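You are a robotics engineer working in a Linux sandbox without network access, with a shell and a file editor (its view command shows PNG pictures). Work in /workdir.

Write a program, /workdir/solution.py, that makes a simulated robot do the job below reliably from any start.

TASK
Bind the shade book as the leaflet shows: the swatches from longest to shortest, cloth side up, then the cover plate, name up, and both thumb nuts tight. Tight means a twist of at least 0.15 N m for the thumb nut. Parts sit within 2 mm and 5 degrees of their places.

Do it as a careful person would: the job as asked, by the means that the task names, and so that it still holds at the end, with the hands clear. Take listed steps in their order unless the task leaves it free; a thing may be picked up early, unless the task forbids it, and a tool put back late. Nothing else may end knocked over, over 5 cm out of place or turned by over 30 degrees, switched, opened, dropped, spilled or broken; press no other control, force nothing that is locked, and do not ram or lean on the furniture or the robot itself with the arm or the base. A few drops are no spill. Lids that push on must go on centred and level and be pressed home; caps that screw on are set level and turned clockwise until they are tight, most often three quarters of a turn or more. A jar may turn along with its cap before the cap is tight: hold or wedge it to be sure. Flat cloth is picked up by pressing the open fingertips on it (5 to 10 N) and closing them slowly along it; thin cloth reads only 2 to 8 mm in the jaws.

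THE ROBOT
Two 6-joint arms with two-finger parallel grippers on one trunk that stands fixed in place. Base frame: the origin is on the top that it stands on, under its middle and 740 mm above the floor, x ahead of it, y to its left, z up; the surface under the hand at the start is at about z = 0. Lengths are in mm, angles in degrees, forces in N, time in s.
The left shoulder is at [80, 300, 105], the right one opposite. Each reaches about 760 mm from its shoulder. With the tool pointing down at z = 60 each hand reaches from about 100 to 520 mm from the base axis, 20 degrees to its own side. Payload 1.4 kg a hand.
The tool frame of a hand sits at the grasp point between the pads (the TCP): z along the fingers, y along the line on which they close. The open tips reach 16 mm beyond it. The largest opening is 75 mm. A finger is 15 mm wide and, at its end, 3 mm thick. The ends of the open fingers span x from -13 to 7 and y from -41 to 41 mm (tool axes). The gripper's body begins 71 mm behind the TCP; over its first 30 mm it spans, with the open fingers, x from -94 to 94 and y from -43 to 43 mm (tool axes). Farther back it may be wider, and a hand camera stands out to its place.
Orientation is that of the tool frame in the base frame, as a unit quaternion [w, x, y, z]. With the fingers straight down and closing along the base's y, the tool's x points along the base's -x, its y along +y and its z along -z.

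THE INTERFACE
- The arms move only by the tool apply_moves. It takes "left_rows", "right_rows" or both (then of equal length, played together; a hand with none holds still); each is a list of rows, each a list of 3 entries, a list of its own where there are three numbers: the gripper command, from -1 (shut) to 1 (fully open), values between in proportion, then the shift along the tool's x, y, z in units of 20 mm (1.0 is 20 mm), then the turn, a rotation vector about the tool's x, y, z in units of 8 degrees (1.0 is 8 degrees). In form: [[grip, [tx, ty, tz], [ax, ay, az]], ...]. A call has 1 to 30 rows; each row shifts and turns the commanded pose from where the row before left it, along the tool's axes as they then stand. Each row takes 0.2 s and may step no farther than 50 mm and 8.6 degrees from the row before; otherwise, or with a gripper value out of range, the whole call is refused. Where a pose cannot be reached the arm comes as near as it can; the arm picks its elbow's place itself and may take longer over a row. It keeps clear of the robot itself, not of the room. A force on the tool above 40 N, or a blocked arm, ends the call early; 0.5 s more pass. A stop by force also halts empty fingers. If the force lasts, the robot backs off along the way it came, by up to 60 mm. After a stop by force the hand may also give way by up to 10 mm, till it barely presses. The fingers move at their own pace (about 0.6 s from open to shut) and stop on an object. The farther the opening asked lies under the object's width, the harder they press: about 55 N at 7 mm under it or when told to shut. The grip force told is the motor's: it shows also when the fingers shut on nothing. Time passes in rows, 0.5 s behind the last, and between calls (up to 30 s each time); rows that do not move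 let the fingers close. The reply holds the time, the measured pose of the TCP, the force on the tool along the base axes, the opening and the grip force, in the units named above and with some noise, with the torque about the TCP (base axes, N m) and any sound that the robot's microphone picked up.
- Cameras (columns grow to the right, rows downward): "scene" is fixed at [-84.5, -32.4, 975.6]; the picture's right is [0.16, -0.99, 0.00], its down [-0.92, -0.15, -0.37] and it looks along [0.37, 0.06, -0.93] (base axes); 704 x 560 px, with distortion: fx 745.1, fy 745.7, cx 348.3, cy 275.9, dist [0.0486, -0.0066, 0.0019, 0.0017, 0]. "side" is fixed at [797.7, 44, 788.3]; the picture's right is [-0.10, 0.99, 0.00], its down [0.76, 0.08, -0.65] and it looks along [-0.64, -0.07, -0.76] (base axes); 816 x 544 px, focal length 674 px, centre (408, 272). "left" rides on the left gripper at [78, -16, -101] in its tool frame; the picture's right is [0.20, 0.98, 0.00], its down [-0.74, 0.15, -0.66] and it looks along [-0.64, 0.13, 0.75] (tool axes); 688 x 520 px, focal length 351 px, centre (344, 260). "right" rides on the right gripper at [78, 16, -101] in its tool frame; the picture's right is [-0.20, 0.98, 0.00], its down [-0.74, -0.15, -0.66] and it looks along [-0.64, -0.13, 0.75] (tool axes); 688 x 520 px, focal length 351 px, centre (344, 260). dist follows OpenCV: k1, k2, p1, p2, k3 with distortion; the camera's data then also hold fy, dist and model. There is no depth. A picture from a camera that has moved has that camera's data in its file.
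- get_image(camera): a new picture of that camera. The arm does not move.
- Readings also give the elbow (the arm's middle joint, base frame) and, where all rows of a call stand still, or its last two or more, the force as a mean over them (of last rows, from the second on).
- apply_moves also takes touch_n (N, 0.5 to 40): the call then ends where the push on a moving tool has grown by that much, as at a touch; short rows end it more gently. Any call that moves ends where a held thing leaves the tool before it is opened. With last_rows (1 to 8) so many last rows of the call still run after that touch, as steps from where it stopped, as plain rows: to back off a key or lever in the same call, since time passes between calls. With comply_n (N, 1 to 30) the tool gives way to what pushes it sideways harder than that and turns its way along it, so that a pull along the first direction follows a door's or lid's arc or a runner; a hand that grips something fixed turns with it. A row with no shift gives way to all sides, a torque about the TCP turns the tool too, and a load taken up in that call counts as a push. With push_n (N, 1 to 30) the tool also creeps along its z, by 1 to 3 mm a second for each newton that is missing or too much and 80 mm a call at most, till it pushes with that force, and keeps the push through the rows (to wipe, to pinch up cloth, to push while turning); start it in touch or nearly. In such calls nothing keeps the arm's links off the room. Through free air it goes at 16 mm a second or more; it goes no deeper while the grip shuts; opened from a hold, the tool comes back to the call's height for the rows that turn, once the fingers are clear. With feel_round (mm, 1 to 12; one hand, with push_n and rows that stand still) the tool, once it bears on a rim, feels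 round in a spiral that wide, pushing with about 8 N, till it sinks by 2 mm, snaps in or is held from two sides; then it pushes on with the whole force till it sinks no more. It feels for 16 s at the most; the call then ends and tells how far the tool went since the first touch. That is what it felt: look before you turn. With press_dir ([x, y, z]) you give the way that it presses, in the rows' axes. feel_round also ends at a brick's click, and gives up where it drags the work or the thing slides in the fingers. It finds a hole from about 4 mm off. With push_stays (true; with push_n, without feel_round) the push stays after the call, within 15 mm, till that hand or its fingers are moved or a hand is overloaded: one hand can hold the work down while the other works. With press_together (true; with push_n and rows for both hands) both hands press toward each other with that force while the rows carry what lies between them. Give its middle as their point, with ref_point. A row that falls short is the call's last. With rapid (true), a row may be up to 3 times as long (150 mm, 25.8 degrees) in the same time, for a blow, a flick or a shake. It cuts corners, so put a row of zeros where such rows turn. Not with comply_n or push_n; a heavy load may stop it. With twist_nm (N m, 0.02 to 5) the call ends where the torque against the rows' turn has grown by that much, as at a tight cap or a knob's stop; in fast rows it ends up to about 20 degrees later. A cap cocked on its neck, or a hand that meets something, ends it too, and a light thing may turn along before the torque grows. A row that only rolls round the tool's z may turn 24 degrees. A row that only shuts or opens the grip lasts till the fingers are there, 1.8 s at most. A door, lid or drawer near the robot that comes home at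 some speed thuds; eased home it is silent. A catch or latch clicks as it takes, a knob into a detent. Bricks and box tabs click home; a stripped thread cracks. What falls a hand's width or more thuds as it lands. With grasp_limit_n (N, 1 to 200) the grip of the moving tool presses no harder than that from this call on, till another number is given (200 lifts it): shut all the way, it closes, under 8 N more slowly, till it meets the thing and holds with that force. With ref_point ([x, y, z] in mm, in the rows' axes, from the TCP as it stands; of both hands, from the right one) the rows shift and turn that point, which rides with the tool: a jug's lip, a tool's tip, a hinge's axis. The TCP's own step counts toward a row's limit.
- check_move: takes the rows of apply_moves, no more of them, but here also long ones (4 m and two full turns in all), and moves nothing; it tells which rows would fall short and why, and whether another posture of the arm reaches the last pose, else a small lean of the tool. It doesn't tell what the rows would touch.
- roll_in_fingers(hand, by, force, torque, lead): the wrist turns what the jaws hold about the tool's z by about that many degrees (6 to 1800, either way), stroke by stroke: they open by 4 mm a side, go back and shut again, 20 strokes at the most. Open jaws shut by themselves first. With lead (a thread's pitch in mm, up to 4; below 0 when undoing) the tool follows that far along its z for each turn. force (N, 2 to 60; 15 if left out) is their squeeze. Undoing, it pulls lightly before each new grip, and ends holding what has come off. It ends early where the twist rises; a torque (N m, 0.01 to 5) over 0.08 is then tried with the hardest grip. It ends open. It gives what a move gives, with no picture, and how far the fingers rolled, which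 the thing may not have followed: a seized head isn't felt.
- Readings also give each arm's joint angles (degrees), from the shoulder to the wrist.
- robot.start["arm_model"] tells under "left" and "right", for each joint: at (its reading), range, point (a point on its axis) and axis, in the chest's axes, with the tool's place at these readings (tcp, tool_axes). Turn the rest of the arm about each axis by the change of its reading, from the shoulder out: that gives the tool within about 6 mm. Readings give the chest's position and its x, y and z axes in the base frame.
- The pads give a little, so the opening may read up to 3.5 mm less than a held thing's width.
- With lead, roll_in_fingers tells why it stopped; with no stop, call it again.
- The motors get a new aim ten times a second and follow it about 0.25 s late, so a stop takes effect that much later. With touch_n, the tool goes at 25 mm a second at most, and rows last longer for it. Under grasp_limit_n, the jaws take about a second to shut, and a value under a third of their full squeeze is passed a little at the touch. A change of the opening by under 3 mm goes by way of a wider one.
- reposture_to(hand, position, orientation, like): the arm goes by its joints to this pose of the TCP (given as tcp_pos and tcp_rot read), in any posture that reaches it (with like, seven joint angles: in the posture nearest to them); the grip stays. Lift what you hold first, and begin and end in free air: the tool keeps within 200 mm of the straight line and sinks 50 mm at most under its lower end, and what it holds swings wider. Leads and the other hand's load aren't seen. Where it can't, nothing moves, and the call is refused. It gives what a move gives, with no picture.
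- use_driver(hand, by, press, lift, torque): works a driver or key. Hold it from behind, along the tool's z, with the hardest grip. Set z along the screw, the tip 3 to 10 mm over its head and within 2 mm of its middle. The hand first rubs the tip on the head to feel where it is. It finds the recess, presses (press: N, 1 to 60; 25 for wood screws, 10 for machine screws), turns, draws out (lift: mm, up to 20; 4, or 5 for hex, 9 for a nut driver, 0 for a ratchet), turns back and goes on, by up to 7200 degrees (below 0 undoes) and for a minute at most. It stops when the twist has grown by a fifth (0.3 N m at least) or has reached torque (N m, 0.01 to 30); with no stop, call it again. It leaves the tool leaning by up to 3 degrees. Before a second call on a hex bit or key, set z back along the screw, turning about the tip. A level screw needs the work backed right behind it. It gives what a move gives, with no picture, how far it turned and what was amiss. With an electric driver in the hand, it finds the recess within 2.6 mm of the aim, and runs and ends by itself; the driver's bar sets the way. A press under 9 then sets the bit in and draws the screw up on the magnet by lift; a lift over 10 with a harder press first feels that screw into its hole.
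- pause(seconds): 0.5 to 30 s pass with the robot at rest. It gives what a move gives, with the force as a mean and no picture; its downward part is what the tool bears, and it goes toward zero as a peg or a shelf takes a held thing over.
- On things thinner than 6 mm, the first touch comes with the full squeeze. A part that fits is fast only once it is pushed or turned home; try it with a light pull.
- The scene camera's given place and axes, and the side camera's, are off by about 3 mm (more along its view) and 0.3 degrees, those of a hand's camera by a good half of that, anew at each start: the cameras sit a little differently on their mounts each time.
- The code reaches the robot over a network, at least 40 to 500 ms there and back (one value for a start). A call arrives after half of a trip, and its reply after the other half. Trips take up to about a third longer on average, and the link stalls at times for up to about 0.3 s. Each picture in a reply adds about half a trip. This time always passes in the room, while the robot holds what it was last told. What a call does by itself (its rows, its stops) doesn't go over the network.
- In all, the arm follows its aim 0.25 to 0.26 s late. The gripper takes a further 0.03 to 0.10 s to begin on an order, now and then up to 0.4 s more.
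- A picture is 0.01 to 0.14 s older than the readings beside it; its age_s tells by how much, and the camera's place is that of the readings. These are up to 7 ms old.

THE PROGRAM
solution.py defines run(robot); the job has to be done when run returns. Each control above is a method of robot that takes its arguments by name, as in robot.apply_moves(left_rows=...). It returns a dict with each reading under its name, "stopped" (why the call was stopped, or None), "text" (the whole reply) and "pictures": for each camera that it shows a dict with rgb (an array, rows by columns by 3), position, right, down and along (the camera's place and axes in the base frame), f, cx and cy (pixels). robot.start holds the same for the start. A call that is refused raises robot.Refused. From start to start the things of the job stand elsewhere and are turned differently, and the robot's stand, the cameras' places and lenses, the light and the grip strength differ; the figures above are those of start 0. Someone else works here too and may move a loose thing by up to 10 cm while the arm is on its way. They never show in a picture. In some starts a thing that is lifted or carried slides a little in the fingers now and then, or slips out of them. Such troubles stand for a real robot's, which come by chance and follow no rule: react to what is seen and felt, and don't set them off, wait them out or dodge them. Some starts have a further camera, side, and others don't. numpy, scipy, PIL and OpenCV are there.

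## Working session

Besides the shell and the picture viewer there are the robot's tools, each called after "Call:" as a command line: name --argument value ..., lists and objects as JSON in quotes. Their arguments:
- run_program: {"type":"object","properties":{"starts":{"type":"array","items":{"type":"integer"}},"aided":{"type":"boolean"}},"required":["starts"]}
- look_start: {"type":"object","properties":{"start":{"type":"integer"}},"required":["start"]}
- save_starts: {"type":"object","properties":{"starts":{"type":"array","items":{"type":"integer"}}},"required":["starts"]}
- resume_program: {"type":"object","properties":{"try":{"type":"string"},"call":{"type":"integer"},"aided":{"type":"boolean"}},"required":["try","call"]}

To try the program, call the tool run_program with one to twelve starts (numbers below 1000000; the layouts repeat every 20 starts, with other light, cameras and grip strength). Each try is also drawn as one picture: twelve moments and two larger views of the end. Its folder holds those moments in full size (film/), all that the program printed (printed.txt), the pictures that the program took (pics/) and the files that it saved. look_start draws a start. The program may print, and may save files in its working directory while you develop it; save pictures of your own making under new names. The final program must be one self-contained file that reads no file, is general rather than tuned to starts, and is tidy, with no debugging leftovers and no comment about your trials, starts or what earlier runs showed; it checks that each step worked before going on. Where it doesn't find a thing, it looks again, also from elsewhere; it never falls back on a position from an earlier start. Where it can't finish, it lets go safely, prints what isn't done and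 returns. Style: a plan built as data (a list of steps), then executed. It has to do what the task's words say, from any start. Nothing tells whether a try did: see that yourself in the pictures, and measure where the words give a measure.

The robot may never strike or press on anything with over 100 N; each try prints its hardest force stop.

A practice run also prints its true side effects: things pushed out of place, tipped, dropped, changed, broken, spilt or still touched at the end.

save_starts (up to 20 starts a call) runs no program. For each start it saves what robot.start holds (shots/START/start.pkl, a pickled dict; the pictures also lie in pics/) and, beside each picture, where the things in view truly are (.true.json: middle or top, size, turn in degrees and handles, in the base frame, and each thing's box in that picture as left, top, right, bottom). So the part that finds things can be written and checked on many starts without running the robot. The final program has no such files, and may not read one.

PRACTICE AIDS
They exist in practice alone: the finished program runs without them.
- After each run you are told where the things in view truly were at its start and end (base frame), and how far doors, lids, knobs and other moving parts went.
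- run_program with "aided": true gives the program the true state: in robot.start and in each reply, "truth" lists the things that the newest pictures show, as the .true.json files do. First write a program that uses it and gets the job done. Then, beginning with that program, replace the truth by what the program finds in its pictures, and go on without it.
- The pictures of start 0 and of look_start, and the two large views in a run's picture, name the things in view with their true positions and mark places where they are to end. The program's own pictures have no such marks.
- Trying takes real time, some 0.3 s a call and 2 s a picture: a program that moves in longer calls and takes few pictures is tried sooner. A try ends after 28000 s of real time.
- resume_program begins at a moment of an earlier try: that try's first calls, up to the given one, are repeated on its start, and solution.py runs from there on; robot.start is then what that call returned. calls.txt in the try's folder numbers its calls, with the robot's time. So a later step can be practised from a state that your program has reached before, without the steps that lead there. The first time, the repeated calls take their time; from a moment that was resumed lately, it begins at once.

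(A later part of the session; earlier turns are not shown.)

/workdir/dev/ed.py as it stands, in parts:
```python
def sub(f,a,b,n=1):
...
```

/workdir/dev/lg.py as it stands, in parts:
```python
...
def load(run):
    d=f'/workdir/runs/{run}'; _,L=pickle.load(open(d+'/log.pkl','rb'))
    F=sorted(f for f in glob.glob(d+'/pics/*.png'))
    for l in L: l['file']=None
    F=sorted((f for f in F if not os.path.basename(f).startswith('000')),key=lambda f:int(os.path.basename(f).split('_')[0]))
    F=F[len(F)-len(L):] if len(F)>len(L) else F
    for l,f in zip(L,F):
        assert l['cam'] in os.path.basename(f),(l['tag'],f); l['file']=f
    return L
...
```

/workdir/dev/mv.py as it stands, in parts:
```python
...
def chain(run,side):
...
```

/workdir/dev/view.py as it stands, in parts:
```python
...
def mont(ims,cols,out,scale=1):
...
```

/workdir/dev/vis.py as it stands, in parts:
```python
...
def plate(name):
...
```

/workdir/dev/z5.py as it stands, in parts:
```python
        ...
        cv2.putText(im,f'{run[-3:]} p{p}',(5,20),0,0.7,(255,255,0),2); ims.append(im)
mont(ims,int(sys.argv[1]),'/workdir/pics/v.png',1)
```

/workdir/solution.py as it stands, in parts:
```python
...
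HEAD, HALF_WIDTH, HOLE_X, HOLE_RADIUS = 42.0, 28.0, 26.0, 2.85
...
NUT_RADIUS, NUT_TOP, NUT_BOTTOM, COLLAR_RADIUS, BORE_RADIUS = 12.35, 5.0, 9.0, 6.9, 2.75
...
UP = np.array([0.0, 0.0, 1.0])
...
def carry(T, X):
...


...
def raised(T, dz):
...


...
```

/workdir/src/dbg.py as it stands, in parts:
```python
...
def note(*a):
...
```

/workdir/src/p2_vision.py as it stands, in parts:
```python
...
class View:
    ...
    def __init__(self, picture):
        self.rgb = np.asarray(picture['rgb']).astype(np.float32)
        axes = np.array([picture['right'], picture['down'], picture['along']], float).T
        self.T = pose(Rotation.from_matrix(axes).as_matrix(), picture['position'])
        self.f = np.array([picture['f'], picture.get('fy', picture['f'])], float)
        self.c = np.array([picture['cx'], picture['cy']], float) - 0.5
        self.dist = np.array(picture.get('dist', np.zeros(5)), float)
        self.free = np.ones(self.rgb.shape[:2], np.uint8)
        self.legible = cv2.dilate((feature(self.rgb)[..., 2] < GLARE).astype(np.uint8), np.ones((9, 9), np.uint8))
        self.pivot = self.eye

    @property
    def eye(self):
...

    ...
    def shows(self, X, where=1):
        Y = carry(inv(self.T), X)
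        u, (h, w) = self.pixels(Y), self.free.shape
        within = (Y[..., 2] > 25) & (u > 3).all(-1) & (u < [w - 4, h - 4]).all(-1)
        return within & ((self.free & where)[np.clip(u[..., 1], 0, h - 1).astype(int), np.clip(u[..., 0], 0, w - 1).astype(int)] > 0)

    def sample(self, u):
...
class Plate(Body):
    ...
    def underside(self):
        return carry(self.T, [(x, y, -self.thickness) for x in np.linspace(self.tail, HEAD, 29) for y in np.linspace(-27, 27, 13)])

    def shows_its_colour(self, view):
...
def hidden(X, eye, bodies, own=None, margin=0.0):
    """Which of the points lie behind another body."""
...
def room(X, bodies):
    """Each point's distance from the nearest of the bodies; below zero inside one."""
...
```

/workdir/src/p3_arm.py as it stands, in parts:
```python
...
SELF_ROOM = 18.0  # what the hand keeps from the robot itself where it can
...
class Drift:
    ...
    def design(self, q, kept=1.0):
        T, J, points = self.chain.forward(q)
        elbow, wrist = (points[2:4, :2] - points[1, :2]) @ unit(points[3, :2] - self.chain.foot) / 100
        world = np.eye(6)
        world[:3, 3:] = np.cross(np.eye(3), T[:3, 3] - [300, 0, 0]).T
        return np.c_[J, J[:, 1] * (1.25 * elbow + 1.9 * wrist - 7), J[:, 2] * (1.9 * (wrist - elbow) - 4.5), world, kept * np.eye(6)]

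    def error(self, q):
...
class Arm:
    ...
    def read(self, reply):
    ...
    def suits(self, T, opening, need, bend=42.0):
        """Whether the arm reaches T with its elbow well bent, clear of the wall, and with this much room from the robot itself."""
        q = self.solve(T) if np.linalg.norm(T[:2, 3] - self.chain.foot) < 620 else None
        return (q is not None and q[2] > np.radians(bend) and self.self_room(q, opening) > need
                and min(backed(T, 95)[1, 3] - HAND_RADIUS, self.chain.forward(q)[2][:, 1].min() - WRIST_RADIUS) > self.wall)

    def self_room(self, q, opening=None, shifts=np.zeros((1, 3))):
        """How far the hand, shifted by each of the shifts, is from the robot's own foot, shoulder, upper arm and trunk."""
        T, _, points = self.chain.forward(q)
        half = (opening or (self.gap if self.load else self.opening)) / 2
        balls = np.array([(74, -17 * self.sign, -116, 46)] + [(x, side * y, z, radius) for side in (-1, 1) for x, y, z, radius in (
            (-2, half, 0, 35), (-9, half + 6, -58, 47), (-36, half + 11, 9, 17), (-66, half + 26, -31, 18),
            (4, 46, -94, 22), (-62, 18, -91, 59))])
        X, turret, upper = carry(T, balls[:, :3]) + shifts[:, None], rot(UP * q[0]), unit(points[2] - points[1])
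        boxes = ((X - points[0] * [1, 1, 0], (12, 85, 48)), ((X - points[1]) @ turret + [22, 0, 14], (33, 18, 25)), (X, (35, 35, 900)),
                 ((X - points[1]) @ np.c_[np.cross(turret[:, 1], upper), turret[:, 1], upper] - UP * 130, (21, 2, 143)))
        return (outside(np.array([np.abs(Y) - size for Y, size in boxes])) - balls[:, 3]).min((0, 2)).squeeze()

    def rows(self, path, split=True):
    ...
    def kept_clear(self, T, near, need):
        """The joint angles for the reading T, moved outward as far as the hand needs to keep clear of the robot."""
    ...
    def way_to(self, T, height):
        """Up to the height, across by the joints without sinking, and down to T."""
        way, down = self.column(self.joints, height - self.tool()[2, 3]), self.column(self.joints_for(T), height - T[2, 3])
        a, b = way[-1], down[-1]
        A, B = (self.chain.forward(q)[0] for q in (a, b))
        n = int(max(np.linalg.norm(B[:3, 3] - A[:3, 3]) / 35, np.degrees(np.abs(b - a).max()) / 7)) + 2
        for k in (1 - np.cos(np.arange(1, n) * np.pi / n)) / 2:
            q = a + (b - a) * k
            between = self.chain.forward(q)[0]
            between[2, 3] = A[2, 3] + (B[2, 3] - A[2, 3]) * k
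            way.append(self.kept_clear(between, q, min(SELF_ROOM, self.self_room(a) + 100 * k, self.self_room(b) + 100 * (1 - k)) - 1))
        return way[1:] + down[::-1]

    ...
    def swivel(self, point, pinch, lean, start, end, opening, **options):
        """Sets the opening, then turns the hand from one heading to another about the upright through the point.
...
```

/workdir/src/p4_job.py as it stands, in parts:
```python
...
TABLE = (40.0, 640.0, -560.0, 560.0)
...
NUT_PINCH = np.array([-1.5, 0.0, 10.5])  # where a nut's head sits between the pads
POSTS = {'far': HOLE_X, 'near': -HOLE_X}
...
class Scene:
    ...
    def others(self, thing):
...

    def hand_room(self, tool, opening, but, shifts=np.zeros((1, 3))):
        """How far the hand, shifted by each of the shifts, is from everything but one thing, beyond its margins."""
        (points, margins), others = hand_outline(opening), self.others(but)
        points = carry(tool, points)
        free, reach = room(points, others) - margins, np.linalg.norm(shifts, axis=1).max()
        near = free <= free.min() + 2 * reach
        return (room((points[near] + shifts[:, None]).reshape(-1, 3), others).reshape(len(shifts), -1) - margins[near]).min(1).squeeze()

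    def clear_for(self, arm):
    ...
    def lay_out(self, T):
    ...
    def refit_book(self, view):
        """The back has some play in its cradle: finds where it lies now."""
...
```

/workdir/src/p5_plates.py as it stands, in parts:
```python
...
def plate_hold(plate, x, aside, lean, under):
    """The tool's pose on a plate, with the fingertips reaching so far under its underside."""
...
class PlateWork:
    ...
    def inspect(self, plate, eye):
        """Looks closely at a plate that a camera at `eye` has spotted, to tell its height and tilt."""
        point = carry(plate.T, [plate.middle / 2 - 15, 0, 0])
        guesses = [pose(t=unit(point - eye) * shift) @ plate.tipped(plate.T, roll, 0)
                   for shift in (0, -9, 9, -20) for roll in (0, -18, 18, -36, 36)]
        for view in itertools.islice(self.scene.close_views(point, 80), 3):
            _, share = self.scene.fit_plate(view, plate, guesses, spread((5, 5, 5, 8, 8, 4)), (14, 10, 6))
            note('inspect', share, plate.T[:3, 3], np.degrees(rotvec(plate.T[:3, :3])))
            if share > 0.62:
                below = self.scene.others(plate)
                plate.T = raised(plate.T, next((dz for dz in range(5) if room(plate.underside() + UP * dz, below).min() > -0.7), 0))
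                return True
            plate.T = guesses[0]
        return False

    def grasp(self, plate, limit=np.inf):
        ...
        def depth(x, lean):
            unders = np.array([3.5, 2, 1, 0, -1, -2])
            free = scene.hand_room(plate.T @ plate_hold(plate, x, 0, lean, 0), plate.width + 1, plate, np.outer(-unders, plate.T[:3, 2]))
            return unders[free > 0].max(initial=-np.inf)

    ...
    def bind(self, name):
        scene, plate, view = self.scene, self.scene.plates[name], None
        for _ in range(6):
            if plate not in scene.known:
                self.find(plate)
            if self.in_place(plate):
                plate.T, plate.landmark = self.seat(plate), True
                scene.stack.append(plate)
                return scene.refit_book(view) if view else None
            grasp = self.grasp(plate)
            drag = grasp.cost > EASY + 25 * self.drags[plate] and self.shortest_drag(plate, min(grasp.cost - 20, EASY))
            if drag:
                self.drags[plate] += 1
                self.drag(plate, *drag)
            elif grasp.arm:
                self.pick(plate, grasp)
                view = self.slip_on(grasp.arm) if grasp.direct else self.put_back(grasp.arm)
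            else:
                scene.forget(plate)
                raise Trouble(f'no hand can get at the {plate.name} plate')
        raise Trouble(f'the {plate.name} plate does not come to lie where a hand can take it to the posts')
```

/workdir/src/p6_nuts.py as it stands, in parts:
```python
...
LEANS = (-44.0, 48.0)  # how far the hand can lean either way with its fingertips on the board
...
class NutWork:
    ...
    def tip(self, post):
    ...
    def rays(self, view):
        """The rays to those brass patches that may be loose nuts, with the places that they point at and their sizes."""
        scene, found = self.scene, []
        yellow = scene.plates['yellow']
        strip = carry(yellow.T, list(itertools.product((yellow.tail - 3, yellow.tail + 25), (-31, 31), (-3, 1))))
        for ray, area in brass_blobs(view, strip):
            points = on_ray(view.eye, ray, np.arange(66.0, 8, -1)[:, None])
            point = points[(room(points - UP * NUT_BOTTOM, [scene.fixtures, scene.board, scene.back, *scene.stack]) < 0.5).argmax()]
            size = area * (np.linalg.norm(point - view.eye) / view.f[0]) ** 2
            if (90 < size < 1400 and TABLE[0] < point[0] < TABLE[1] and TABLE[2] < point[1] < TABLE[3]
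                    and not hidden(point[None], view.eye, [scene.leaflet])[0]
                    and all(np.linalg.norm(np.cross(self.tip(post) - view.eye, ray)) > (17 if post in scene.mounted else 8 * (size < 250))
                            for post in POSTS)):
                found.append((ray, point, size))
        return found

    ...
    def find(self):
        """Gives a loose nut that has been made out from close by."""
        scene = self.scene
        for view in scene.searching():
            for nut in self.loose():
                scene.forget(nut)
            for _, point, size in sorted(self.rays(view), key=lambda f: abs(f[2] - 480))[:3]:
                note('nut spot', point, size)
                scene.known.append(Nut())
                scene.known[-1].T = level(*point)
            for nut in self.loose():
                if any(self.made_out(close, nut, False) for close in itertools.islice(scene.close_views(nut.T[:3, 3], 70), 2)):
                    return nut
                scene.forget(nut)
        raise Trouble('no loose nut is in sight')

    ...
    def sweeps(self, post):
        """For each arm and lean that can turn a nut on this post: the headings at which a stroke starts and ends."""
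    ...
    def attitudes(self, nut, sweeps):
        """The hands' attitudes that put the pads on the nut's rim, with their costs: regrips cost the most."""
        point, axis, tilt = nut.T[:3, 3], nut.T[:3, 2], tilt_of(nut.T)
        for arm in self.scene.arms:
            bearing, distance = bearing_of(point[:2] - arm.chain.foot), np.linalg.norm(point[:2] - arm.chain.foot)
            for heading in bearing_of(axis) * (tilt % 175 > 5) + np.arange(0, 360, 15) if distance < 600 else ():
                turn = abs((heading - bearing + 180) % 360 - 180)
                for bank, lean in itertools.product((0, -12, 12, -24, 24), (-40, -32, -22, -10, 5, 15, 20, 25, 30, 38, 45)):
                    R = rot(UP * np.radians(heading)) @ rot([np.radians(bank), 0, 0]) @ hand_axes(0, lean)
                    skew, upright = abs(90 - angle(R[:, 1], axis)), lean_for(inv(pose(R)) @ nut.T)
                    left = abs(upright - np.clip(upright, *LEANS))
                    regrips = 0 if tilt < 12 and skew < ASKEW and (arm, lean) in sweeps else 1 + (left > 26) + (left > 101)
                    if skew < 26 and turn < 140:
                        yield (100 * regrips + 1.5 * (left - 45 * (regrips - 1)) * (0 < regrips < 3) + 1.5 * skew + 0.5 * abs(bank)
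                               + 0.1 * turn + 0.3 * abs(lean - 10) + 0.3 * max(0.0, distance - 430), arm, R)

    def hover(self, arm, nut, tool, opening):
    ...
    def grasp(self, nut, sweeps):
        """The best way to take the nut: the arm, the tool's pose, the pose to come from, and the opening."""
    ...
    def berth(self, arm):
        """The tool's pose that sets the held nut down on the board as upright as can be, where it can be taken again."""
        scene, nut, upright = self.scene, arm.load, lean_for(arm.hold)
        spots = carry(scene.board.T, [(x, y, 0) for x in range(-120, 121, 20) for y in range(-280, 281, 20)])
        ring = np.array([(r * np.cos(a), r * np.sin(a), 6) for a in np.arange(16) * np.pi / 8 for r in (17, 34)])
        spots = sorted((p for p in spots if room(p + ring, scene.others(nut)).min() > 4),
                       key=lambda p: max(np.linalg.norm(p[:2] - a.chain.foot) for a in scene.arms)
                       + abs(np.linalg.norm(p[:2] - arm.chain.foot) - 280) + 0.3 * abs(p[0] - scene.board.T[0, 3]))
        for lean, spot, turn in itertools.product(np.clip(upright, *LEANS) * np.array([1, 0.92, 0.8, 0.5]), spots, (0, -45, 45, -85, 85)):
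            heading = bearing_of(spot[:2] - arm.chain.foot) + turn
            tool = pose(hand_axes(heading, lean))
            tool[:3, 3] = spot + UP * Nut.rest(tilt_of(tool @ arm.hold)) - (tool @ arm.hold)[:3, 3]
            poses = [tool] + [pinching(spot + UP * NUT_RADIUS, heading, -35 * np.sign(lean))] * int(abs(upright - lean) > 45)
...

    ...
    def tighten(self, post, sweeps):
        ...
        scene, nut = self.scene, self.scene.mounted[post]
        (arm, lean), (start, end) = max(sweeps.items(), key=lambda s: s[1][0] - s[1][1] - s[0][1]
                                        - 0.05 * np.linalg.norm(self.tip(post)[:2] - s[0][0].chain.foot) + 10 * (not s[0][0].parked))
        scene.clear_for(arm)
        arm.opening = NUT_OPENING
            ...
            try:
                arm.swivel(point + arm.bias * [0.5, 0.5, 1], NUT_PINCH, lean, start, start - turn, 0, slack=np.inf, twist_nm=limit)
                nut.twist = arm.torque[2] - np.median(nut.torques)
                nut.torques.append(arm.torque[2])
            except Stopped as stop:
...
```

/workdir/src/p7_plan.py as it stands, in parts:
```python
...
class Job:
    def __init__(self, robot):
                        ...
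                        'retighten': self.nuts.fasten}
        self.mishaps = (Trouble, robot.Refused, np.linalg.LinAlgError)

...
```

```bash
cd /workdir/src; mkdir -p old/v23; cp p?_*.py dbg.py old/v23/; PYTHONPATH=../dev python3 - <<'E'
from ed import *
sub('p2_vision.py','''        return within & ((self.free & where)[np.clip(u[..., 1], 0, h - 1).astype(int), np.clip(u[..., 0], 0, w - 1).astype(int)] > 0)
''','''        rows, columns = np.clip(u[..., 1], 0, h - 1).astype(int), np.clip(u[..., 0], 0, w - 1).astype(int)
        return within & ((self.free & where)[rows, columns] > 0)
''')
sub('p2_vision.py','''        self.pivot = self.eye

''','''        self.pivot, self.sure = self.eye, False

''')
sub('p2_vision.py','''        return carry(self.T, [(x, y, -self.thickness) for x in np.linspace(self.tail, HEAD, 29) for y in np.linspace(-27, 27, 13)])
''','''        grid = itertools.product(np.linspace(self.tail, HEAD, 29), np.linspace(-27, 27, 13), [-self.thickness])
        return carry(self.T, list(grid))
''')
sub('p3_arm.py','''        return np.c_[J, J[:, 1] * (1.25 * elbow + 1.9 * wrist - 7), J[:, 2] * (1.9 * (wrist - elbow) - 4.5), world, kept * np.eye(6)]
''','''        sag = J[:, 1:3] * [1.25 * elbow + 1.9 * wrist - 7, 1.9 * (wrist - elbow) - 4.5]
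        return np.c_[J, sag, world, kept * np.eye(6)]
''')
sub('p3_arm.py','''with its elbow well bent, clear of the wall, and with this much room from the robot itself."""''','''with its elbow well bent, clear of the wall, and this far from the robot itself."""''')
sub('p3_arm.py','''        balls = np.array([(74, -17 * self.sign, -116, 46)] + [(x, side * y, z, radius) for side in (-1, 1) for x, y, z, radius in (
            (-2, half, 0, 35), (-9, half + 6, -58, 47), (-36, half + 11, 9, 17), (-66, half + 26, -31, 18),
            (4, 46, -94, 22), (-62, 18, -91, 59))])
''','''        one_side = ((-2, half, 0, 35), (-9, half + 6, -58, 47), (-36, half + 11, 9, 17), (-66, half + 26, -31, 18),
                    (4, 46, -94, 22), (-62, 18, -91, 59))
        balls = np.array([(74, -17 * self.sign, -116, 46)] + [(x, side * y, z, r) for side in (-1, 1) for x, y, z, r in one_side])
''')
sub('p3_arm.py','''        boxes = ((X - points[0] * [1, 1, 0], (12, 85, 48)), ((X - points[1]) @ turret + [22, 0, 14], (33, 18, 25)), (X, (35, 35, 900)),
                 ((X - points[1]) @ np.c_[np.cross(turret[:, 1], upper), turret[:, 1], upper] - UP * 130, (21, 2, 143)))
''','''        boxes = ((X - points[0] * [1, 1, 0], (12, 85, 48)), ((X - points[1]) @ turret + [22, 0, 14], (33, 18, 25)),
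                 ((X - points[1]) @ np.c_[np.cross(turret[:, 1], upper), turret[:, 1], upper] - UP * 130, (21, 2, 143)),
                 (X, (35, 35, 900)))
''')
sub('p3_arm.py','''            way.append(self.kept_clear(between, q, min(SELF_ROOM, self.self_room(a) + 100 * k, self.self_room(b) + 100 * (1 - k)) - 1))
''','''            need = min(SELF_ROOM, self.self_room(a) + 100 * k, self.self_room(b) + 100 * (1 - k)) - 1
            way.append(self.kept_clear(between, q, need))
''')
sub('p4_job.py','''        return (room((points[near] + shifts[:, None]).reshape(-1, 3), others).reshape(len(shifts), -1) - margins[near]).min(1).squeeze()
''','''        shifted = room((points[near] + shifts[:, None]).reshape(-1, 3), others).reshape(len(shifts), -1)
        return (shifted - margins[near]).min(1).squeeze()
''')
sub('p5_plates.py','''                below = self.scene.others(plate)
                plate.T = raised(plate.T, next((dz for dz in range(5) if room(plate.underside() + UP * dz, below).min() > -0.7), 0))
''','''                below, under = self.scene.others(plate), plate.underside()
                plate.T = raised(plate.T, next((dz for dz in range(5) if room(under + UP * dz, below).min() > -0.7), 0))
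''')
sub('p5_plates.py','''            unders = np.array([3.5, 2, 1, 0, -1, -2])
            free = scene.hand_room(plate.T @ plate_hold(plate, x, 0, lean, 0), plate.width + 1, plate, np.outer(-unders, plate.T[:3, 2]))
''','''            flush, unders = plate.T @ plate_hold(plate, x, 0, lean, 0), np.array([3.5, 2, 1, 0, -1, -2])
            free = scene.hand_room(flush, plate.width + 1, plate, np.outer(-unders, plate.T[:3, 2]))
''')
sub('p5_plates.py','''                return scene.refit_book(view) if view else None
''','''                if view:
                    scene.refit_book(view)
                return
''')
sub('p6_nuts.py','''        yellow = scene.plates['yellow']
''','''        yellow, ground = scene.plates['yellow'], [scene.fixtures, scene.board, scene.back, *scene.stack]
''')
sub('p6_nuts.py','''(room(points - UP * NUT_BOTTOM, [scene.fixtures, scene.board, scene.back, *scene.stack]) < 0.5)''','''(room(points - UP * NUT_BOTTOM, ground) < 0.5)''')
sub('p6_nuts.py','''            if (90 < size < 1400 and TABLE[0] < point[0] < TABLE[1] and TABLE[2] < point[1] < TABLE[3]
                    and not hidden(point[None], view.eye, [scene.leaflet])[0]
                    and all(np.linalg.norm(np.cross(self.tip(post) - view.eye, ray)) > (17 if post in scene.mounted else 8 * (size < 250))
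                            for post in POSTS)):
''','''            beside_posts = all(np.linalg.norm(np.cross(self.tip(post) - view.eye, ray))
                               > (17 if post in scene.mounted else 8 * (size < 250)) for post in POSTS)
            if (90 < size < 1400 and TABLE[0] < point[0] < TABLE[1] and TABLE[2] < point[1] < TABLE[3]
                    and beside_posts and not hidden(point[None], view.eye, [scene.leaflet])[0]):
''')
sub('p6_nuts.py','''            for _, point, size in sorted(self.rays(view), key=lambda f: abs(f[2] - 480))[:3]:
                note('nut spot', point, size)
''','''            for _, point, _ in sorted(self.rays(view), key=lambda f: abs(f[2] - 480))[:3]:
                note('nut spot', point)
''')
sub('p6_nuts.py','''                        yield (100 * regrips + 1.5 * (left - 45 * (regrips - 1)) * (0 < regrips < 3) + 1.5 * skew + 0.5 * abs(bank)
                               + 0.1 * turn + 0.3 * abs(lean - 10) + 0.3 * max(0.0, distance - 430), arm, R)
''','''                        yield (100 * regrips + 1.5 * (left - 45 * (regrips - 1)) * (0 < regrips < 3) + 1.5 * skew
                               + 0.5 * abs(bank) + 0.1 * turn + 0.3 * abs(lean - 10) + 0.3 * max(0.0, distance - 430), arm, R)
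''')
sub('p6_nuts.py','''        for lean, spot, turn in itertools.product(np.clip(upright, *LEANS) * np.array([1, 0.92, 0.8, 0.5]), spots, (0, -45, 45, -85, 85)):
''','''        leans = np.clip(upright, *LEANS) * np.array([1, 0.92, 0.8, 0.5])
        for lean, spot, turn in itertools.product(leans, spots, (0, -45, 45, -85, 85)):
''')
sub('p6_nuts.py','''        (arm, lean), (start, end) = max(sweeps.items(), key=lambda s: s[1][0] - s[1][1] - s[0][1]
                                        - 0.05 * np.linalg.norm(self.tip(post)[:2] - s[0][0].chain.foot) + 10 * (not s[0][0].parked))
''','''        merits = {(arm, lean): start - end - lean - 0.05 * np.linalg.norm(self.tip(post)[:2] - arm.chain.foot)
                  + 10 * (not arm.parked) for (arm, lean), (start, end) in sweeps.items()}
        arm, lean = max(merits, key=merits.get)
        start, end = sweeps[arm, lean]
''')
sub('p6_nuts.py','''                arm.swivel(point + arm.bias * [0.5, 0.5, 1], NUT_PINCH, lean, start, start - turn, 0, slack=np.inf, twist_nm=limit)
''','''                arm.swivel(point + arm.bias * [0.5, 0.5, 1], NUT_PINCH, lean, start, start - turn, 0,
                           slack=np.inf, twist_nm=limit)
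''')
sub('p7_plan.py','np.linalg.LinAlgError)','ValueError, cv2.error)')
E
cd ..; python3 dev/final.py; python3 dev/lint.py; grep -n '.\{131,\}' solution.py
cat > dev/eq.py <<'E'
import glob,pickle,numpy as np
def ns(d):
    g={}; exec(''.join(open(f).read() for f in sorted(glob.glob(d+'/p[0-9]_*.py'))),g); g['note']=lambda *a:None; return g
A,B=ns('/workdir/src/old/v23'),ns('/workdir/src')
st=pickle.load(open('/workdir/shots/3/start.pkl','rb'))
class R: start=st; Refused=KeyError
out=[]
for g in (A,B):
    sc=g['Scene'](R); sc.lay_out(g['level'](340,-20,11,0)); sc.known=[sc.board,sc.back,sc.posts,*sc.plates.values()]
    a=sc.arms[0]; q=a.joints+0.1; o=[a.drift.design(q),a.self_room(q,50,np.eye(3)*30),sc.plates['red'].underside()]
    T=g['pose'](g['hand_axes'](20,10),(300,-100,40)); o+=[np.array(a.way_to(T,98)),sc.hand_room(T,50,None,np.eye(3)*5)]
    v=g['View'](st['pictures']['scene']); o+=[v.shows(sc.plates['red'].underside()).astype(float),np.array([r[1] for r in g['NutWork'](sc).rays(v)])]
    gr=g['PlateWork'](sc).grasp(sc.plates['blue']); o+=[gr.hold,gr.cost]
    out.append(o)
print([float(np.abs(np.asarray(x)-np.asarray(y)).max()) for x,y in zip(*out)])
E
python3 dev/eq.py
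```

```text
1947 lines; longest 130
undefined []
suspect []
long 0
[0.0, 0.0, 0.0, 0.0, 0.0, 0.0, 0.0, 0.0, 0.0]
```

Call:
run_program --starts '[150,151,152,153,155,157,160,161,162,163,164,165]'

```text
start 150: the program ran to its end; ended at 1010 s after 484 calls; force stops 0; side effects: none; picture: runs/030_start150/film.png
truly, at the start (base frame, mm): blue swatch middle [337.0, -110.0, 22.0], turned -90.0 degrees; red swatch middle [348.0, 360.0, 22.0], turned -90.0 degrees; green swatch middle [359.0, 180.0, 22.0], turned -90.0 degrees; black swatch middle [405.0, 270.0, 22.0], turned -90.0 degrees; yellow swatch middle [416.0, -20.0, 22.0], turned -90.0 degrees; pink swatch middle [256.0, -20.0, 22.0], turned -90.0 degrees; teal swatch middle [247.0, 270.0, 22.0], turned -90.0 degrees; cover plate middle [424.0, -200.0, 22.0], turned -90.0 degrees; thumb nut middle [195.0, -226.0, 18.0], turned -51.0 degrees; thumb nut middle [143.0, -77.0, 7.0], turned 84.0 degrees; shade book back middle [335.0, 80.0, 34.0], turned -90.0 degrees; shade book board middle [340.0, 80.0, 10.0], turned -90.0 degrees; shade book leaflet middle [615.0, 80.0, 133.0], turned -90.0 degrees
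truly, at the end (base frame, mm): blue swatch middle [338.0, 80.0, 24.0], turned -90.0 degrees; red swatch middle [349.0, 80.0, 27.0], turned -91.0 degrees; green swatch middle [359.0, 80.0, 30.0], turned -91.0 degrees; black swatch middle [371.0, 80.0, 33.0], turned -91.0 degrees; yellow swatch middle [382.0, 80.0, 36.0], turned -91.0 degrees; pink swatch middle [393.0, 80.0, 39.0], turned -91.0 degrees; teal swatch middle [403.0, 80.0, 42.0], turned -91.0 degrees; cover plate middle [414.0, 79.0, 46.0], turned -90.0 degrees; thumb nut middle [389.0, 79.0, 55.0], turned -76.0 degrees; thumb nut middle [441.0, 79.0, 55.0], turned 31.0 degrees; shade book back middle [336.0, 80.0, 34.0], turned -91.0 degrees; shade book board middle [340.0, 80.0, 10.0], turned -90.0 degrees
The book is bound and both nuts are tight.

start 151: the program ran to its end; ended at 1119 s after 505 calls; force stops 0; side effects: none; picture: runs/030_start151/film.png
truly, at the start (base frame, mm): blue swatch middle [337.0, -210.0, 22.0], turned -90.0 degrees; red swatch middle [348.0, 260.0, 22.0], turned -90.0 degrees; green swatch middle [359.0, 80.0, 22.0], turned -90.0 degrees; black swatch middle [405.0, 170.0, 22.0], turned -90.0 degrees; yellow swatch middle [416.0, -120.0, 22.0], turned -90.0 degrees; pink swatch middle [256.0, -120.0, 22.0], turned -90.0 degrees; teal swatch middle [247.0, 170.0, 22.0], turned -90.0 degrees; cover plate middle [424.0, -300.0, 22.0], turned -90.0 degrees; thumb nut middle [161.0, -107.0, 7.0], turned -83.0 degrees; thumb nut middle [323.0, -294.0, 18.0], turned 108.0 degrees; shade book back middle [335.0, -20.0, 34.0], turned -90.0 degrees; shade book board middle [340.0, -20.0, 10.0], turned -90.0 degrees; shade book leaflet middle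 [615.0, -20.0, 133.0], turned -90.0 degrees
truly, at the end (base frame, mm): blue swatch middle [338.0, -21.0, 24.0], turned -90.0 degrees; red swatch middle [349.0, -21.0, 27.0], turned -90.0 degrees; green swatch middle [360.0, -20.0, 30.0], turned -91.0 degrees; black swatch middle [371.0, -21.0, 33.0], turned -90.0 degrees; yellow swatch middle [382.0, -21.0, 36.0], turned -91.0 degrees; pink swatch middle [393.0, -21.0, 39.0], turned -91.0 degrees; teal swatch middle [404.0, -21.0, 42.0], turned -91.0 degrees; cover plate middle [415.0, -21.0, 46.0], turned -90.0 degrees; thumb nut middle [389.0, -21.0, 55.0], turned -172.0 degrees; thumb nut middle [441.0, -21.0, 54.0], turned 20.0 degrees; shade book back middle [336.0, -20.0, 34.0], turned -91.0 degrees; shade book board middle [340.0, -20.0, 10.0], turned -90.0 degrees
The book is bound and both nuts are tight.

start 152: the program ran to its end; ended at 1211 s after 498 calls; force stops 0; side effects: none; picture: runs/030_start152/film.png
truly, at the start (base frame, mm): blue swatch middle [337.0, -110.0, 22.0], turned -90.0 degrees; red swatch middle [348.0, 360.0, 22.0], turned -90.0 degrees; green swatch middle [359.0, 180.0, 22.0], turned -90.0 degrees; black swatch middle [405.0, 270.0, 22.0], turned -90.0 degrees; yellow swatch middle [416.0, -20.0, 22.0], turned -90.0 degrees; pink swatch middle [256.0, -20.0, 22.0], turned -90.0 degrees; teal swatch middle [247.0, 270.0, 22.0], turned -90.0 degrees; cover plate middle [424.0, -200.0, 22.0], turned -90.0 degrees; thumb nut middle [261.0, -269.0, 7.0], turned -127.0 degrees; thumb nut middle [150.0, -168.0, 7.0], turned 67.0 degrees; shade book back middle [335.0, 80.0, 34.0], turned -90.0 degrees; shade book board middle [340.0, 80.0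, 10.0], turned -90.0 degrees; shade book leaflet middle [614.0, 77.0, 133.0], turned -90.0 degrees
truly, at the end (base frame, mm): blue swatch middle [337.0, 79.0, 24.0], turned -90.0 degrees; red swatch middle [348.0, 79.0, 27.0], turned -90.0 degrees; green swatch middle [359.0, 79.0, 30.0], turned -90.0 degrees; black swatch middle [370.0, 80.0, 33.0], turned -91.0 degrees; yellow swatch middle [381.0, 79.0, 36.0], turned -90.0 degrees; pink swatch middle [392.0, 79.0, 39.0], turned -90.0 degrees; teal swatch middle [403.0, 79.0, 42.0], turned -90.0 degrees; cover plate middle [414.0, 79.0, 46.0], turned -91.0 degrees; thumb nut middle [440.0, 79.0, 55.0], turned 117.0 degrees; thumb nut middle [388.0, 79.0, 55.0], turned 4.0 degrees; shade book back middle [335.0, 80.0, 34.0], turned -91.0 degrees; shade book board middle [340.0, 80.0, 10.0], turned -90.0 degrees
The book is bound and both nuts are tight.

start 153: the program ran to its end; ended at 997 s after 492 calls; force stops 0; side effects: none; picture: runs/030_start153/film.png
truly, at the start (base frame, mm): blue swatch middle [337.0, -210.0, 22.0], turned -90.0 degrees; red swatch middle [348.0, 260.0, 22.0], turned -90.0 degrees; green swatch middle [359.0, 80.0, 22.0], turned -90.0 degrees; black swatch middle [405.0, 170.0, 22.0], turned -90.0 degrees; yellow swatch middle [416.0, -120.0, 22.0], turned -90.0 degrees; pink swatch middle [256.0, -120.0, 22.0], turned -90.0 degrees; teal swatch middle [247.0, 170.0, 22.0], turned -90.0 degrees; cover plate middle [424.0, -300.0, 22.0], turned -90.0 degrees; thumb nut middle [148.0, -163.0, 7.0], turned 9.0 degrees; thumb nut middle [137.0, -314.0, 7.0], turned 147.0 degrees; shade book back middle [335.0, -20.0, 34.0], turned -90.0 degrees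; shade book board middle [340.0, -20.0, 10.0], turned -90.0 degrees; shade book leaflet middle [615.0, -39.0, 133.0], turned -91.0 degrees
truly, at the end (base frame, mm): blue swatch middle [336.0, -20.0, 24.0], turned -90.0 degrees; red swatch middle [347.0, -21.0, 27.0], turned -91.0 degrees; green swatch middle [358.0, -21.0, 30.0], turned -91.0 degrees; black swatch middle [369.0, -21.0, 33.0], turned -91.0 degrees; yellow swatch middle [380.0, -21.0, 36.0], turned -91.0 degrees; pink swatch middle [391.0, -21.0, 39.0], turned -90.0 degrees; teal swatch middle [402.0, -21.0, 42.0], turned -90.0 degrees; cover plate middle [413.0, -21.0, 46.0], turned -90.0 degrees; thumb nut middle [387.0, -21.0, 55.0], turned -113.0 degrees; thumb nut middle [439.0, -21.0, 55.0], turned 100.0 degrees; shade book back middle [334.0, -20.0, 34.0], turned -91.0 degrees; shade book board middle [340.0, -20.0, 10.0], turned -90.0 degrees
The book is bound and both nuts are tight.

start 155: the program ran to its end; ended at 1145 s after 495 calls; force stops 0; side effects: none; picture: runs/030_start155/film.png
truly, at the start (base frame, mm): blue swatch middle [337.0, -210.0, 22.0], turned -90.0 degrees; red swatch middle [348.0, 260.0, 22.0], turned -90.0 degrees; green swatch middle [359.0, 80.0, 22.0], turned -90.0 degrees; black swatch middle [405.0, 170.0, 22.0], turned -90.0 degrees; yellow swatch middle [416.0, -120.0, 22.0], turned -90.0 degrees; pink swatch middle [256.0, -120.0, 22.0], turned -90.0 degrees; teal swatch middle [247.0, 170.0, 22.0], turned -90.0 degrees; cover plate middle [424.0, -300.0, 22.0], turned -90.0 degrees; thumb nut middle [461.0, -384.0, 7.0], turned -70.0 degrees; thumb nut middle [146.0, -228.0, 7.0], turned -126.0 degrees; shade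 book back middle [335.0, -20.0, 34.0], turned -90.0 degrees; shade book board middle [340.0, -20.0, 10.0], turned -90.0 degrees; shade book leaflet middle [615.0, -20.0, 133.0], turned -90.0 degrees
truly, at the end (base frame, mm): blue swatch middle [336.0, -20.0, 24.0], turned -91.0 degrees; red swatch middle [347.0, -20.0, 27.0], turned -91.0 degrees; green swatch middle [358.0, -20.0, 30.0], turned -91.0 degrees; black swatch middle [368.0, -20.0, 33.0], turned -91.0 degrees; yellow swatch middle [380.0, -20.0, 36.0], turned -90.0 degrees; pink swatch middle [391.0, -21.0, 39.0], turned -91.0 degrees; teal swatch middle [402.0, -20.0, 42.0], turned -91.0 degrees; cover plate middle [412.0, -21.0, 46.0], turned -90.0 degrees; thumb nut middle [439.0, -21.0, 55.0], turned -130.0 degrees; thumb nut middle [387.0, -21.0, 55.0], turned -179.0 degrees; shade book back middle [334.0, -20.0, 34.0], turned -91.0 degrees
The book is bound and both nuts are tight.

start 157: the program ran to its end; ended at 1107 s after 543 calls; force stops 0; side effects: none; picture: runs/030_start157/film.png
truly, at the start (base frame, mm): blue swatch middle [337.0, -210.0, 22.0], turned -90.0 degrees; red swatch middle [348.0, 260.0, 22.0], turned -90.0 degrees; green swatch middle [359.0, 80.0, 22.0], turned -90.0 degrees; black swatch middle [405.0, 170.0, 22.0], turned -90.0 degrees; yellow swatch middle [416.0, -120.0, 22.0], turned -90.0 degrees; pink swatch middle [256.0, -120.0, 22.0], turned -90.0 degrees; teal swatch middle [247.0, 170.0, 22.0], turned -90.0 degrees; cover plate middle [424.0, -300.0, 22.0], turned -90.0 degrees; thumb nut middle [227.0, -392.0, 7.0], turned -9.0 degrees; thumb nut middle [146.0, -322.0, 7.0], turned 32.0 degrees; shade book back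 middle [335.0, -20.0, 34.0], turned -90.0 degrees; shade book board middle [340.0, -20.0, 10.0], turned -90.0 degrees; shade book leaflet middle [621.0, -24.0, 133.0], turned -90.0 degrees
truly, at the end (base frame, mm): blue swatch middle [337.0, -20.0, 24.0], turned -91.0 degrees; red swatch middle [348.0, -20.0, 27.0], turned -91.0 degrees; green swatch middle [359.0, -20.0, 30.0], turned -91.0 degrees; black swatch middle [370.0, -20.0, 33.0], turned -91.0 degrees; yellow swatch middle [381.0, -20.0, 36.0], turned -90.0 degrees; pink swatch middle [392.0, -20.0, 39.0], turned -90.0 degrees; teal swatch middle [403.0, -20.0, 42.0], turned -91.0 degrees; cover plate middle [413.0, -21.0, 46.0], turned -89.0 degrees; thumb nut middle [440.0, -21.0, 55.0], turned -131.0 degrees; thumb nut middle [388.0, -21.0, 55.0], turned -35.0 degrees
fasten far - stopped in row 17 (right hand): the held thing left the tool; the commanded pose is now the measured one
The book is bound and both nuts are tight.

start 160: the program ran to its end; ended at 1058 s after 516 calls; force stops 0; side effects: none; picture: runs/030_start160/film.png
truly, at the start (base frame, mm): blue swatch middle [287.0, -160.0, 22.0], turned -90.0 degrees; red swatch middle [298.0, 310.0, 22.0], turned -90.0 degrees; green swatch middle [309.0, 130.0, 22.0], turned -90.0 degrees; black swatch middle [355.0, 220.0, 22.0], turned -90.0 degrees; yellow swatch middle [366.0, -70.0, 22.0], turned -90.0 degrees; pink swatch middle [206.0, -70.0, 22.0], turned -90.0 degrees; teal swatch middle [197.0, 220.0, 22.0], turned -90.0 degrees; cover plate middle [374.0, -250.0, 22.0], turned -90.0 degrees; thumb nut middle [132.0, -217.0, 18.0], turned 0.0 degrees; thumb nut middle [282.0, -314.0, 12.0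], turned 176.0 degrees; shade book leaflet middle [572.0, 47.0, 133.0], turned -90.0 degrees; shade book back middle [285.0, 30.0, 34.0], turned -90.0 degrees; shade book board middle [290.0, 30.0, 10.0], turned -90.0 degrees
truly, at the end (base frame, mm): blue swatch middle [287.0, 30.0, 24.0], turned -91.0 degrees; red swatch middle [298.0, 30.0, 27.0], turned -91.0 degrees; green swatch middle [309.0, 30.0, 30.0], turned -91.0 degrees; black swatch middle [320.0, 30.0, 33.0], turned -91.0 degrees; yellow swatch middle [331.0, 30.0, 36.0], turned -91.0 degrees; pink swatch middle [342.0, 30.0, 39.0], turned -91.0 degrees; teal swatch middle [353.0, 30.0, 42.0], turned -91.0 degrees; cover plate middle [364.0, 29.0, 46.0], turned -90.0 degrees; thumb nut middle [390.0, 29.0, 54.0], turned -118.0 degrees; thumb nut middle [338.0, 30.0, 55.0], turned -112.0 degrees; shade book back middle [285.0, 30.0, 34.0], turned -91.0 degrees; shade book board middle [290.0, 30.0, 10.0], turned -90.0 degrees
The book is bound and both nuts are tight.

start 161: the program ran to its end; ended at 985 s after 460 calls; force stops 0; side effects: none; picture: runs/030_start161/film.png
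truly, at the start (base frame, mm): blue swatch middle [287.0, -210.0, 22.0], turned -90.0 degrees; red swatch middle [298.0, 260.0, 22.0], turned -90.0 degrees; green swatch middle [309.0, 80.0, 22.0], turned -90.0 degrees; black swatch middle [355.0, 170.0, 22.0], turned -90.0 degrees; yellow swatch middle [366.0, -120.0, 22.0], turned -90.0 degrees; pink swatch middle [206.0, -120.0, 22.0], turned -90.0 degrees; teal swatch middle [197.0, 170.0, 22.0], turned -90.0 degrees; cover plate middle [374.0, -300.0, 22.0], turned -90.0 degrees; thumb nut middle [270.0, -364.0, 7.0], turned 61.0 degrees; thumb nut middle [184.0, -398.0, 7.0], turned 85.0 degrees; shade book leaflet middle [568.0, -44.0, 133.0], turned -91.0 degrees; shade book back middle [285.0, -20.0, 34.0], turned -90.0 degrees; shade book board middle [290.0, -20.0, 10.0], turned -90.0 degrees
truly, at the end (base frame, mm): blue swatch middle [288.0, -21.0, 24.0], turned -90.0 degrees; red swatch middle [299.0, -21.0, 27.0], turned -91.0 degrees; green swatch middle [310.0, -21.0, 30.0], turned -90.0 degrees; black swatch middle [321.0, -21.0, 33.0], turned -90.0 degrees; yellow swatch middle [332.0, -21.0, 36.0], turned -90.0 degrees; pink swatch middle [343.0, -21.0, 39.0], turned -91.0 degrees; teal swatch middle [354.0, -21.0, 42.0], turned -90.0 degrees; cover plate middle [365.0, -21.0, 46.0], turned -91.0 degrees; thumb nut middle [339.0, -21.0, 55.0], turned 103.0 degrees; thumb nut middle [391.0, -21.0, 55.0], turned 78.0 degrees
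The book is bound and both nuts are tight.

start 162: the program ran to its end; ended at 1034 s after 491 calls; force stops 0; side effects: none; picture: runs/030_start162/film.png
truly, at the start (base frame, mm): blue swatch middle [337.0, -110.0, 22.0], turned -90.0 degrees; red swatch middle [348.0, 360.0, 22.0], turned -90.0 degrees; green swatch middle [359.0, 180.0, 22.0], turned -90.0 degrees; black swatch middle [405.0, 270.0, 22.0], turned -90.0 degrees; yellow swatch middle [416.0, -20.0, 22.0], turned -90.0 degrees; pink swatch middle [256.0, -20.0, 22.0], turned -90.0 degrees; teal swatch middle [247.0, 270.0, 22.0], turned -90.0 degrees; cover plate middle [424.0, -200.0, 22.0], turned -90.0 degrees; thumb nut middle [401.0, -294.0, 7.0], turned 12.0 degrees; thumb nut middle [254.0, -276.0, 7.0], turned -8.0 degrees; shade book back middle [335.0, 80.0, 34.0], turned -90.0 degrees; shade book board middle [340.0, 80.0, 10.0], turned -90.0 degrees; shade book leaflet middle [623.0, 84.0, 133.0], turned -90.0 degrees
truly, at the end (base frame, mm): blue swatch middle [336.0, 81.0, 24.0], turned -91.0 degrees; red swatch middle [347.0, 80.0, 27.0], turned -90.0 degrees; green swatch middle [358.0, 80.0, 30.0], turned -90.0 degrees; black swatch middle [369.0, 80.0, 33.0], turned -90.0 degrees; yellow swatch middle [380.0, 80.0, 36.0], turned -91.0 degrees; pink swatch middle [391.0, 80.0, 39.0], turned -91.0 degrees; teal swatch middle [402.0, 80.0, 42.0], turned -91.0 degrees; cover plate middle [413.0, 79.0, 46.0], turned -90.0 degrees; thumb nut middle [387.0, 79.0, 55.0], turned -56.0 degrees; thumb nut middle [439.0, 79.0, 55.0], turned -91.0 degrees; shade book back middle [334.0, 80.0, 34.0], turned -91.0 degrees; shade book board middle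 [340.0, 80.0, 10.0], turned -90.0 degrees
The book is bound and both nuts are tight.

start 163: the program ran to its end; ended at 1118 s after 558 calls; force stops 0; side effects: none; picture: runs/030_start163/film.png
truly, at the start (base frame, mm): blue swatch middle [337.0, -210.0, 22.0], turned -90.0 degrees; red swatch middle [348.0, 260.0, 22.0], turned -90.0 degrees; green swatch middle [359.0, 80.0, 22.0], turned -90.0 degrees; black swatch middle [405.0, 170.0, 22.0], turned -90.0 degrees; yellow swatch middle [416.0, -120.0, 22.0], turned -90.0 degrees; pink swatch middle [256.0, -120.0, 22.0], turned -90.0 degrees; teal swatch middle [247.0, 170.0, 22.0], turned -90.0 degrees; cover plate middle [424.0, -300.0, 22.0], turned -90.0 degrees; thumb nut middle [197.0, -362.0, 9.0], turned -28.0 degrees; thumb nut middle [334.0, -397.0, 7.0], turned -140.0 degrees; shade book back middle [335.0, -20.0, 34.0], turned -90.0 degrees; shade book board middle [340.0, -20.0, 10.0], turned -90.0 degrees; shade book leaflet middle [619.0, -48.0, 133.0], turned -90.0 degrees
truly, at the end (base frame, mm): blue swatch middle [337.0, -20.0, 24.0], turned -90.0 degrees; red swatch middle [347.0, -20.0, 27.0], turned -91.0 degrees; green swatch middle [358.0, -20.0, 30.0], turned -91.0 degrees; black swatch middle [370.0, -20.0, 33.0], turned -91.0 degrees; yellow swatch middle [381.0, -20.0, 36.0], turned -90.0 degrees; pink swatch middle [391.0, -20.0, 39.0], turned -90.0 degrees; teal swatch middle [402.0, -20.0, 42.0], turned -91.0 degrees; cover plate middle [414.0, -21.0, 46.0], turned -89.0 degrees; thumb nut middle [440.0, -21.0, 55.0], turned 4.0 degrees; thumb nut middle [388.0, -20.0, 55.0], turned 156.0 degrees; shade book back middle [335.0, -20.0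, 34.0], turned -90.0 degrees; shade book board middle [340.0, -20.0, 10.0], turned -90.0 degrees
fasten far - the nut does not go on
The book is bound and both nuts are tight.

start 164: the program ran to its end; ended at 1194 s after 548 calls; force stops 0; side effects: none; picture: runs/030_start164/film.png
truly, at the start (base frame, mm): blue swatch middle [337.0, -210.0, 22.0], turned -90.0 degrees; red swatch middle [348.0, 260.0, 22.0], turned -90.0 degrees; green swatch middle [359.0, 80.0, 22.0], turned -90.0 degrees; black swatch middle [405.0, 170.0, 22.0], turned -90.0 degrees; yellow swatch middle [416.0, -120.0, 22.0], turned -90.0 degrees; pink swatch middle [256.0, -120.0, 22.0], turned -90.0 degrees; teal swatch middle [247.0, 170.0, 22.0], turned -90.0 degrees; cover plate middle [424.0, -300.0, 22.0], turned -90.0 degrees; thumb nut middle [182.0, -365.0, 7.0], turned -58.0 degrees; thumb nut middle [279.0, -370.0, 7.0], turned -141.0 degrees; shade book back middle [335.0, -20.0, 34.0], turned -90.0 degrees; shade book board middle [340.0, -20.0, 10.0], turned -90.0 degrees; shade book leaflet middle [623.0, -19.0, 133.0], turned -90.0 degrees
truly, at the end (base frame, mm): blue swatch middle [338.0, -21.0, 24.0], turned -90.0 degrees; red swatch middle [349.0, -21.0, 27.0], turned -91.0 degrees; green swatch middle [360.0, -21.0, 30.0], turned -90.0 degrees; black swatch middle [371.0, -21.0, 33.0], turned -90.0 degrees; yellow swatch middle [382.0, -21.0, 36.0], turned -90.0 degrees; pink swatch middle [393.0, -21.0, 39.0], turned -90.0 degrees; teal swatch middle [404.0, -21.0, 42.0], turned -90.0 degrees; cover plate middle [415.0, -21.0, 46.0], turned -90.0 degrees; thumb nut middle [389.0, -21.0, 55.0], turned 92.0 degrees; thumb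 nut middle [441.0, -21.0, 55.0], turned -168.0 degrees; shade book back middle [336.0, -20.0, 34.0], turned -90.0 degrees; shade book board middle [340.0, -20.0, 10.0], turned -90.0 degrees
fasten far - the fingers find no nut on the far post
The book is bound and both nuts are tight.

start 165: the program ran to its end; ended at 968 s after 488 calls; force stops 0; side effects: none; picture: runs/030_start165/film.png
truly, at the start (base frame, mm): blue swatch middle [337.0, -110.0, 22.0], turned -90.0 degrees; red swatch middle [348.0, 360.0, 22.0], turned -90.0 degrees; green swatch middle [359.0, 180.0, 22.0], turned -90.0 degrees; black swatch middle [405.0, 270.0, 22.0], turned -90.0 degrees; yellow swatch middle [416.0, -20.0, 22.0], turned -90.0 degrees; pink swatch middle [256.0, -20.0, 22.0], turned -90.0 degrees; teal swatch middle [247.0, 270.0, 22.0], turned -90.0 degrees; cover plate middle [424.0, -200.0, 22.0], turned -90.0 degrees; thumb nut middle [161.0, -198.0, 7.0], turned 123.0 degrees; thumb nut middle [158.0, -257.0, 7.0], turned -28.0 degrees; shade book back middle [335.0, 80.0, 34.0], turned -90.0 degrees; shade book board middle [340.0, 80.0, 10.0], turned -90.0 degrees; shade book leaflet middle [615.0, 80.0, 133.0], turned -90.0 degrees
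truly, at the end (base frame, mm): blue swatch middle [336.0, 80.0, 24.0], turned -91.0 degrees; red swatch middle [346.0, 80.0, 27.0], turned -90.0 degrees; green swatch middle [357.0, 80.0, 30.0], turned -90.0 degrees; black swatch middle [369.0, 80.0, 33.0], turned -90.0 degrees; yellow swatch middle [379.0, 80.0, 36.0], turned -90.0 degrees; pink swatch middle [390.0, 80.0, 39.0], turned -90.0 degrees; teal swatch middle [401.0, 80.0, 42.0], turned -91.0 degrees; cover plate middle [412.0, 79.0, 46.0], turned -90.0 degrees; thumb nut middle [387.0, 79.0, 55.0], turned -7.0 degrees; thumb nut middle [439.0, 79.0, 55.0], turned -60.0 degrees; shade book back middle [334.0, 80.0, 34.0], turned -91.0 degrees; shade book board middle [340.0, 80.0, 10.0], turned -90.0 degrees
The book is bound and both nuts are tight.
```

```bash
cd /workdir; ls runs/030_start163 runs/030_start163/film; ls runs/030_start163/pics/*.png | tail -4; head -5 runs/030_start163/calls.txt; cat > dev/ends.py <<'E'
import sys,glob,os,cv2,json,numpy as np
from view import mont
ims=[]
for d in sorted(glob.glob(f'/workdir/runs/{sys.argv[1]}_*')):
    F=sorted(glob.glob(d+'/pics/*.png'),key=lambda f:int(os.path.basename(f).split('_')[0]))
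    im=cv2.imread(F[-1])[...,::-1]; h,w=im.shape[:2]
    im=cv2.resize(im,(688,520))[0:400,94:594].copy(); cv2.putText(im,d[-3:],(5,22),0,0.8,(255,0,255),2); ims.append(im)
mont(ims,4,'/workdir/pics/v.png',1)
E
cd dev; python3 ends.py 030
```

```text
runs/030_start163:
calls.txt
film
film.png
pics
printed.txt
solution.py

runs/030_start163/film:
00_0s.png
01_38s.png
02_89s.png
03_131s.png
04_189s.png
05_267s.png
06_402s.png
07_558s.png
08_694s.png
09_789s.png
10_974s.png
11_1118s.png
runs/030_start163/pics/510_right.png
runs/030_start163/pics/599_right.png
runs/030_start163/pics/604_right.png
runs/030_start163/pics/612_right.png
1 1.9 s apply_moves
2 3.9 s apply_moves
3 4.7 s reposture_to
4 4.8 s get_image
5 11.4 s apply_moves
```

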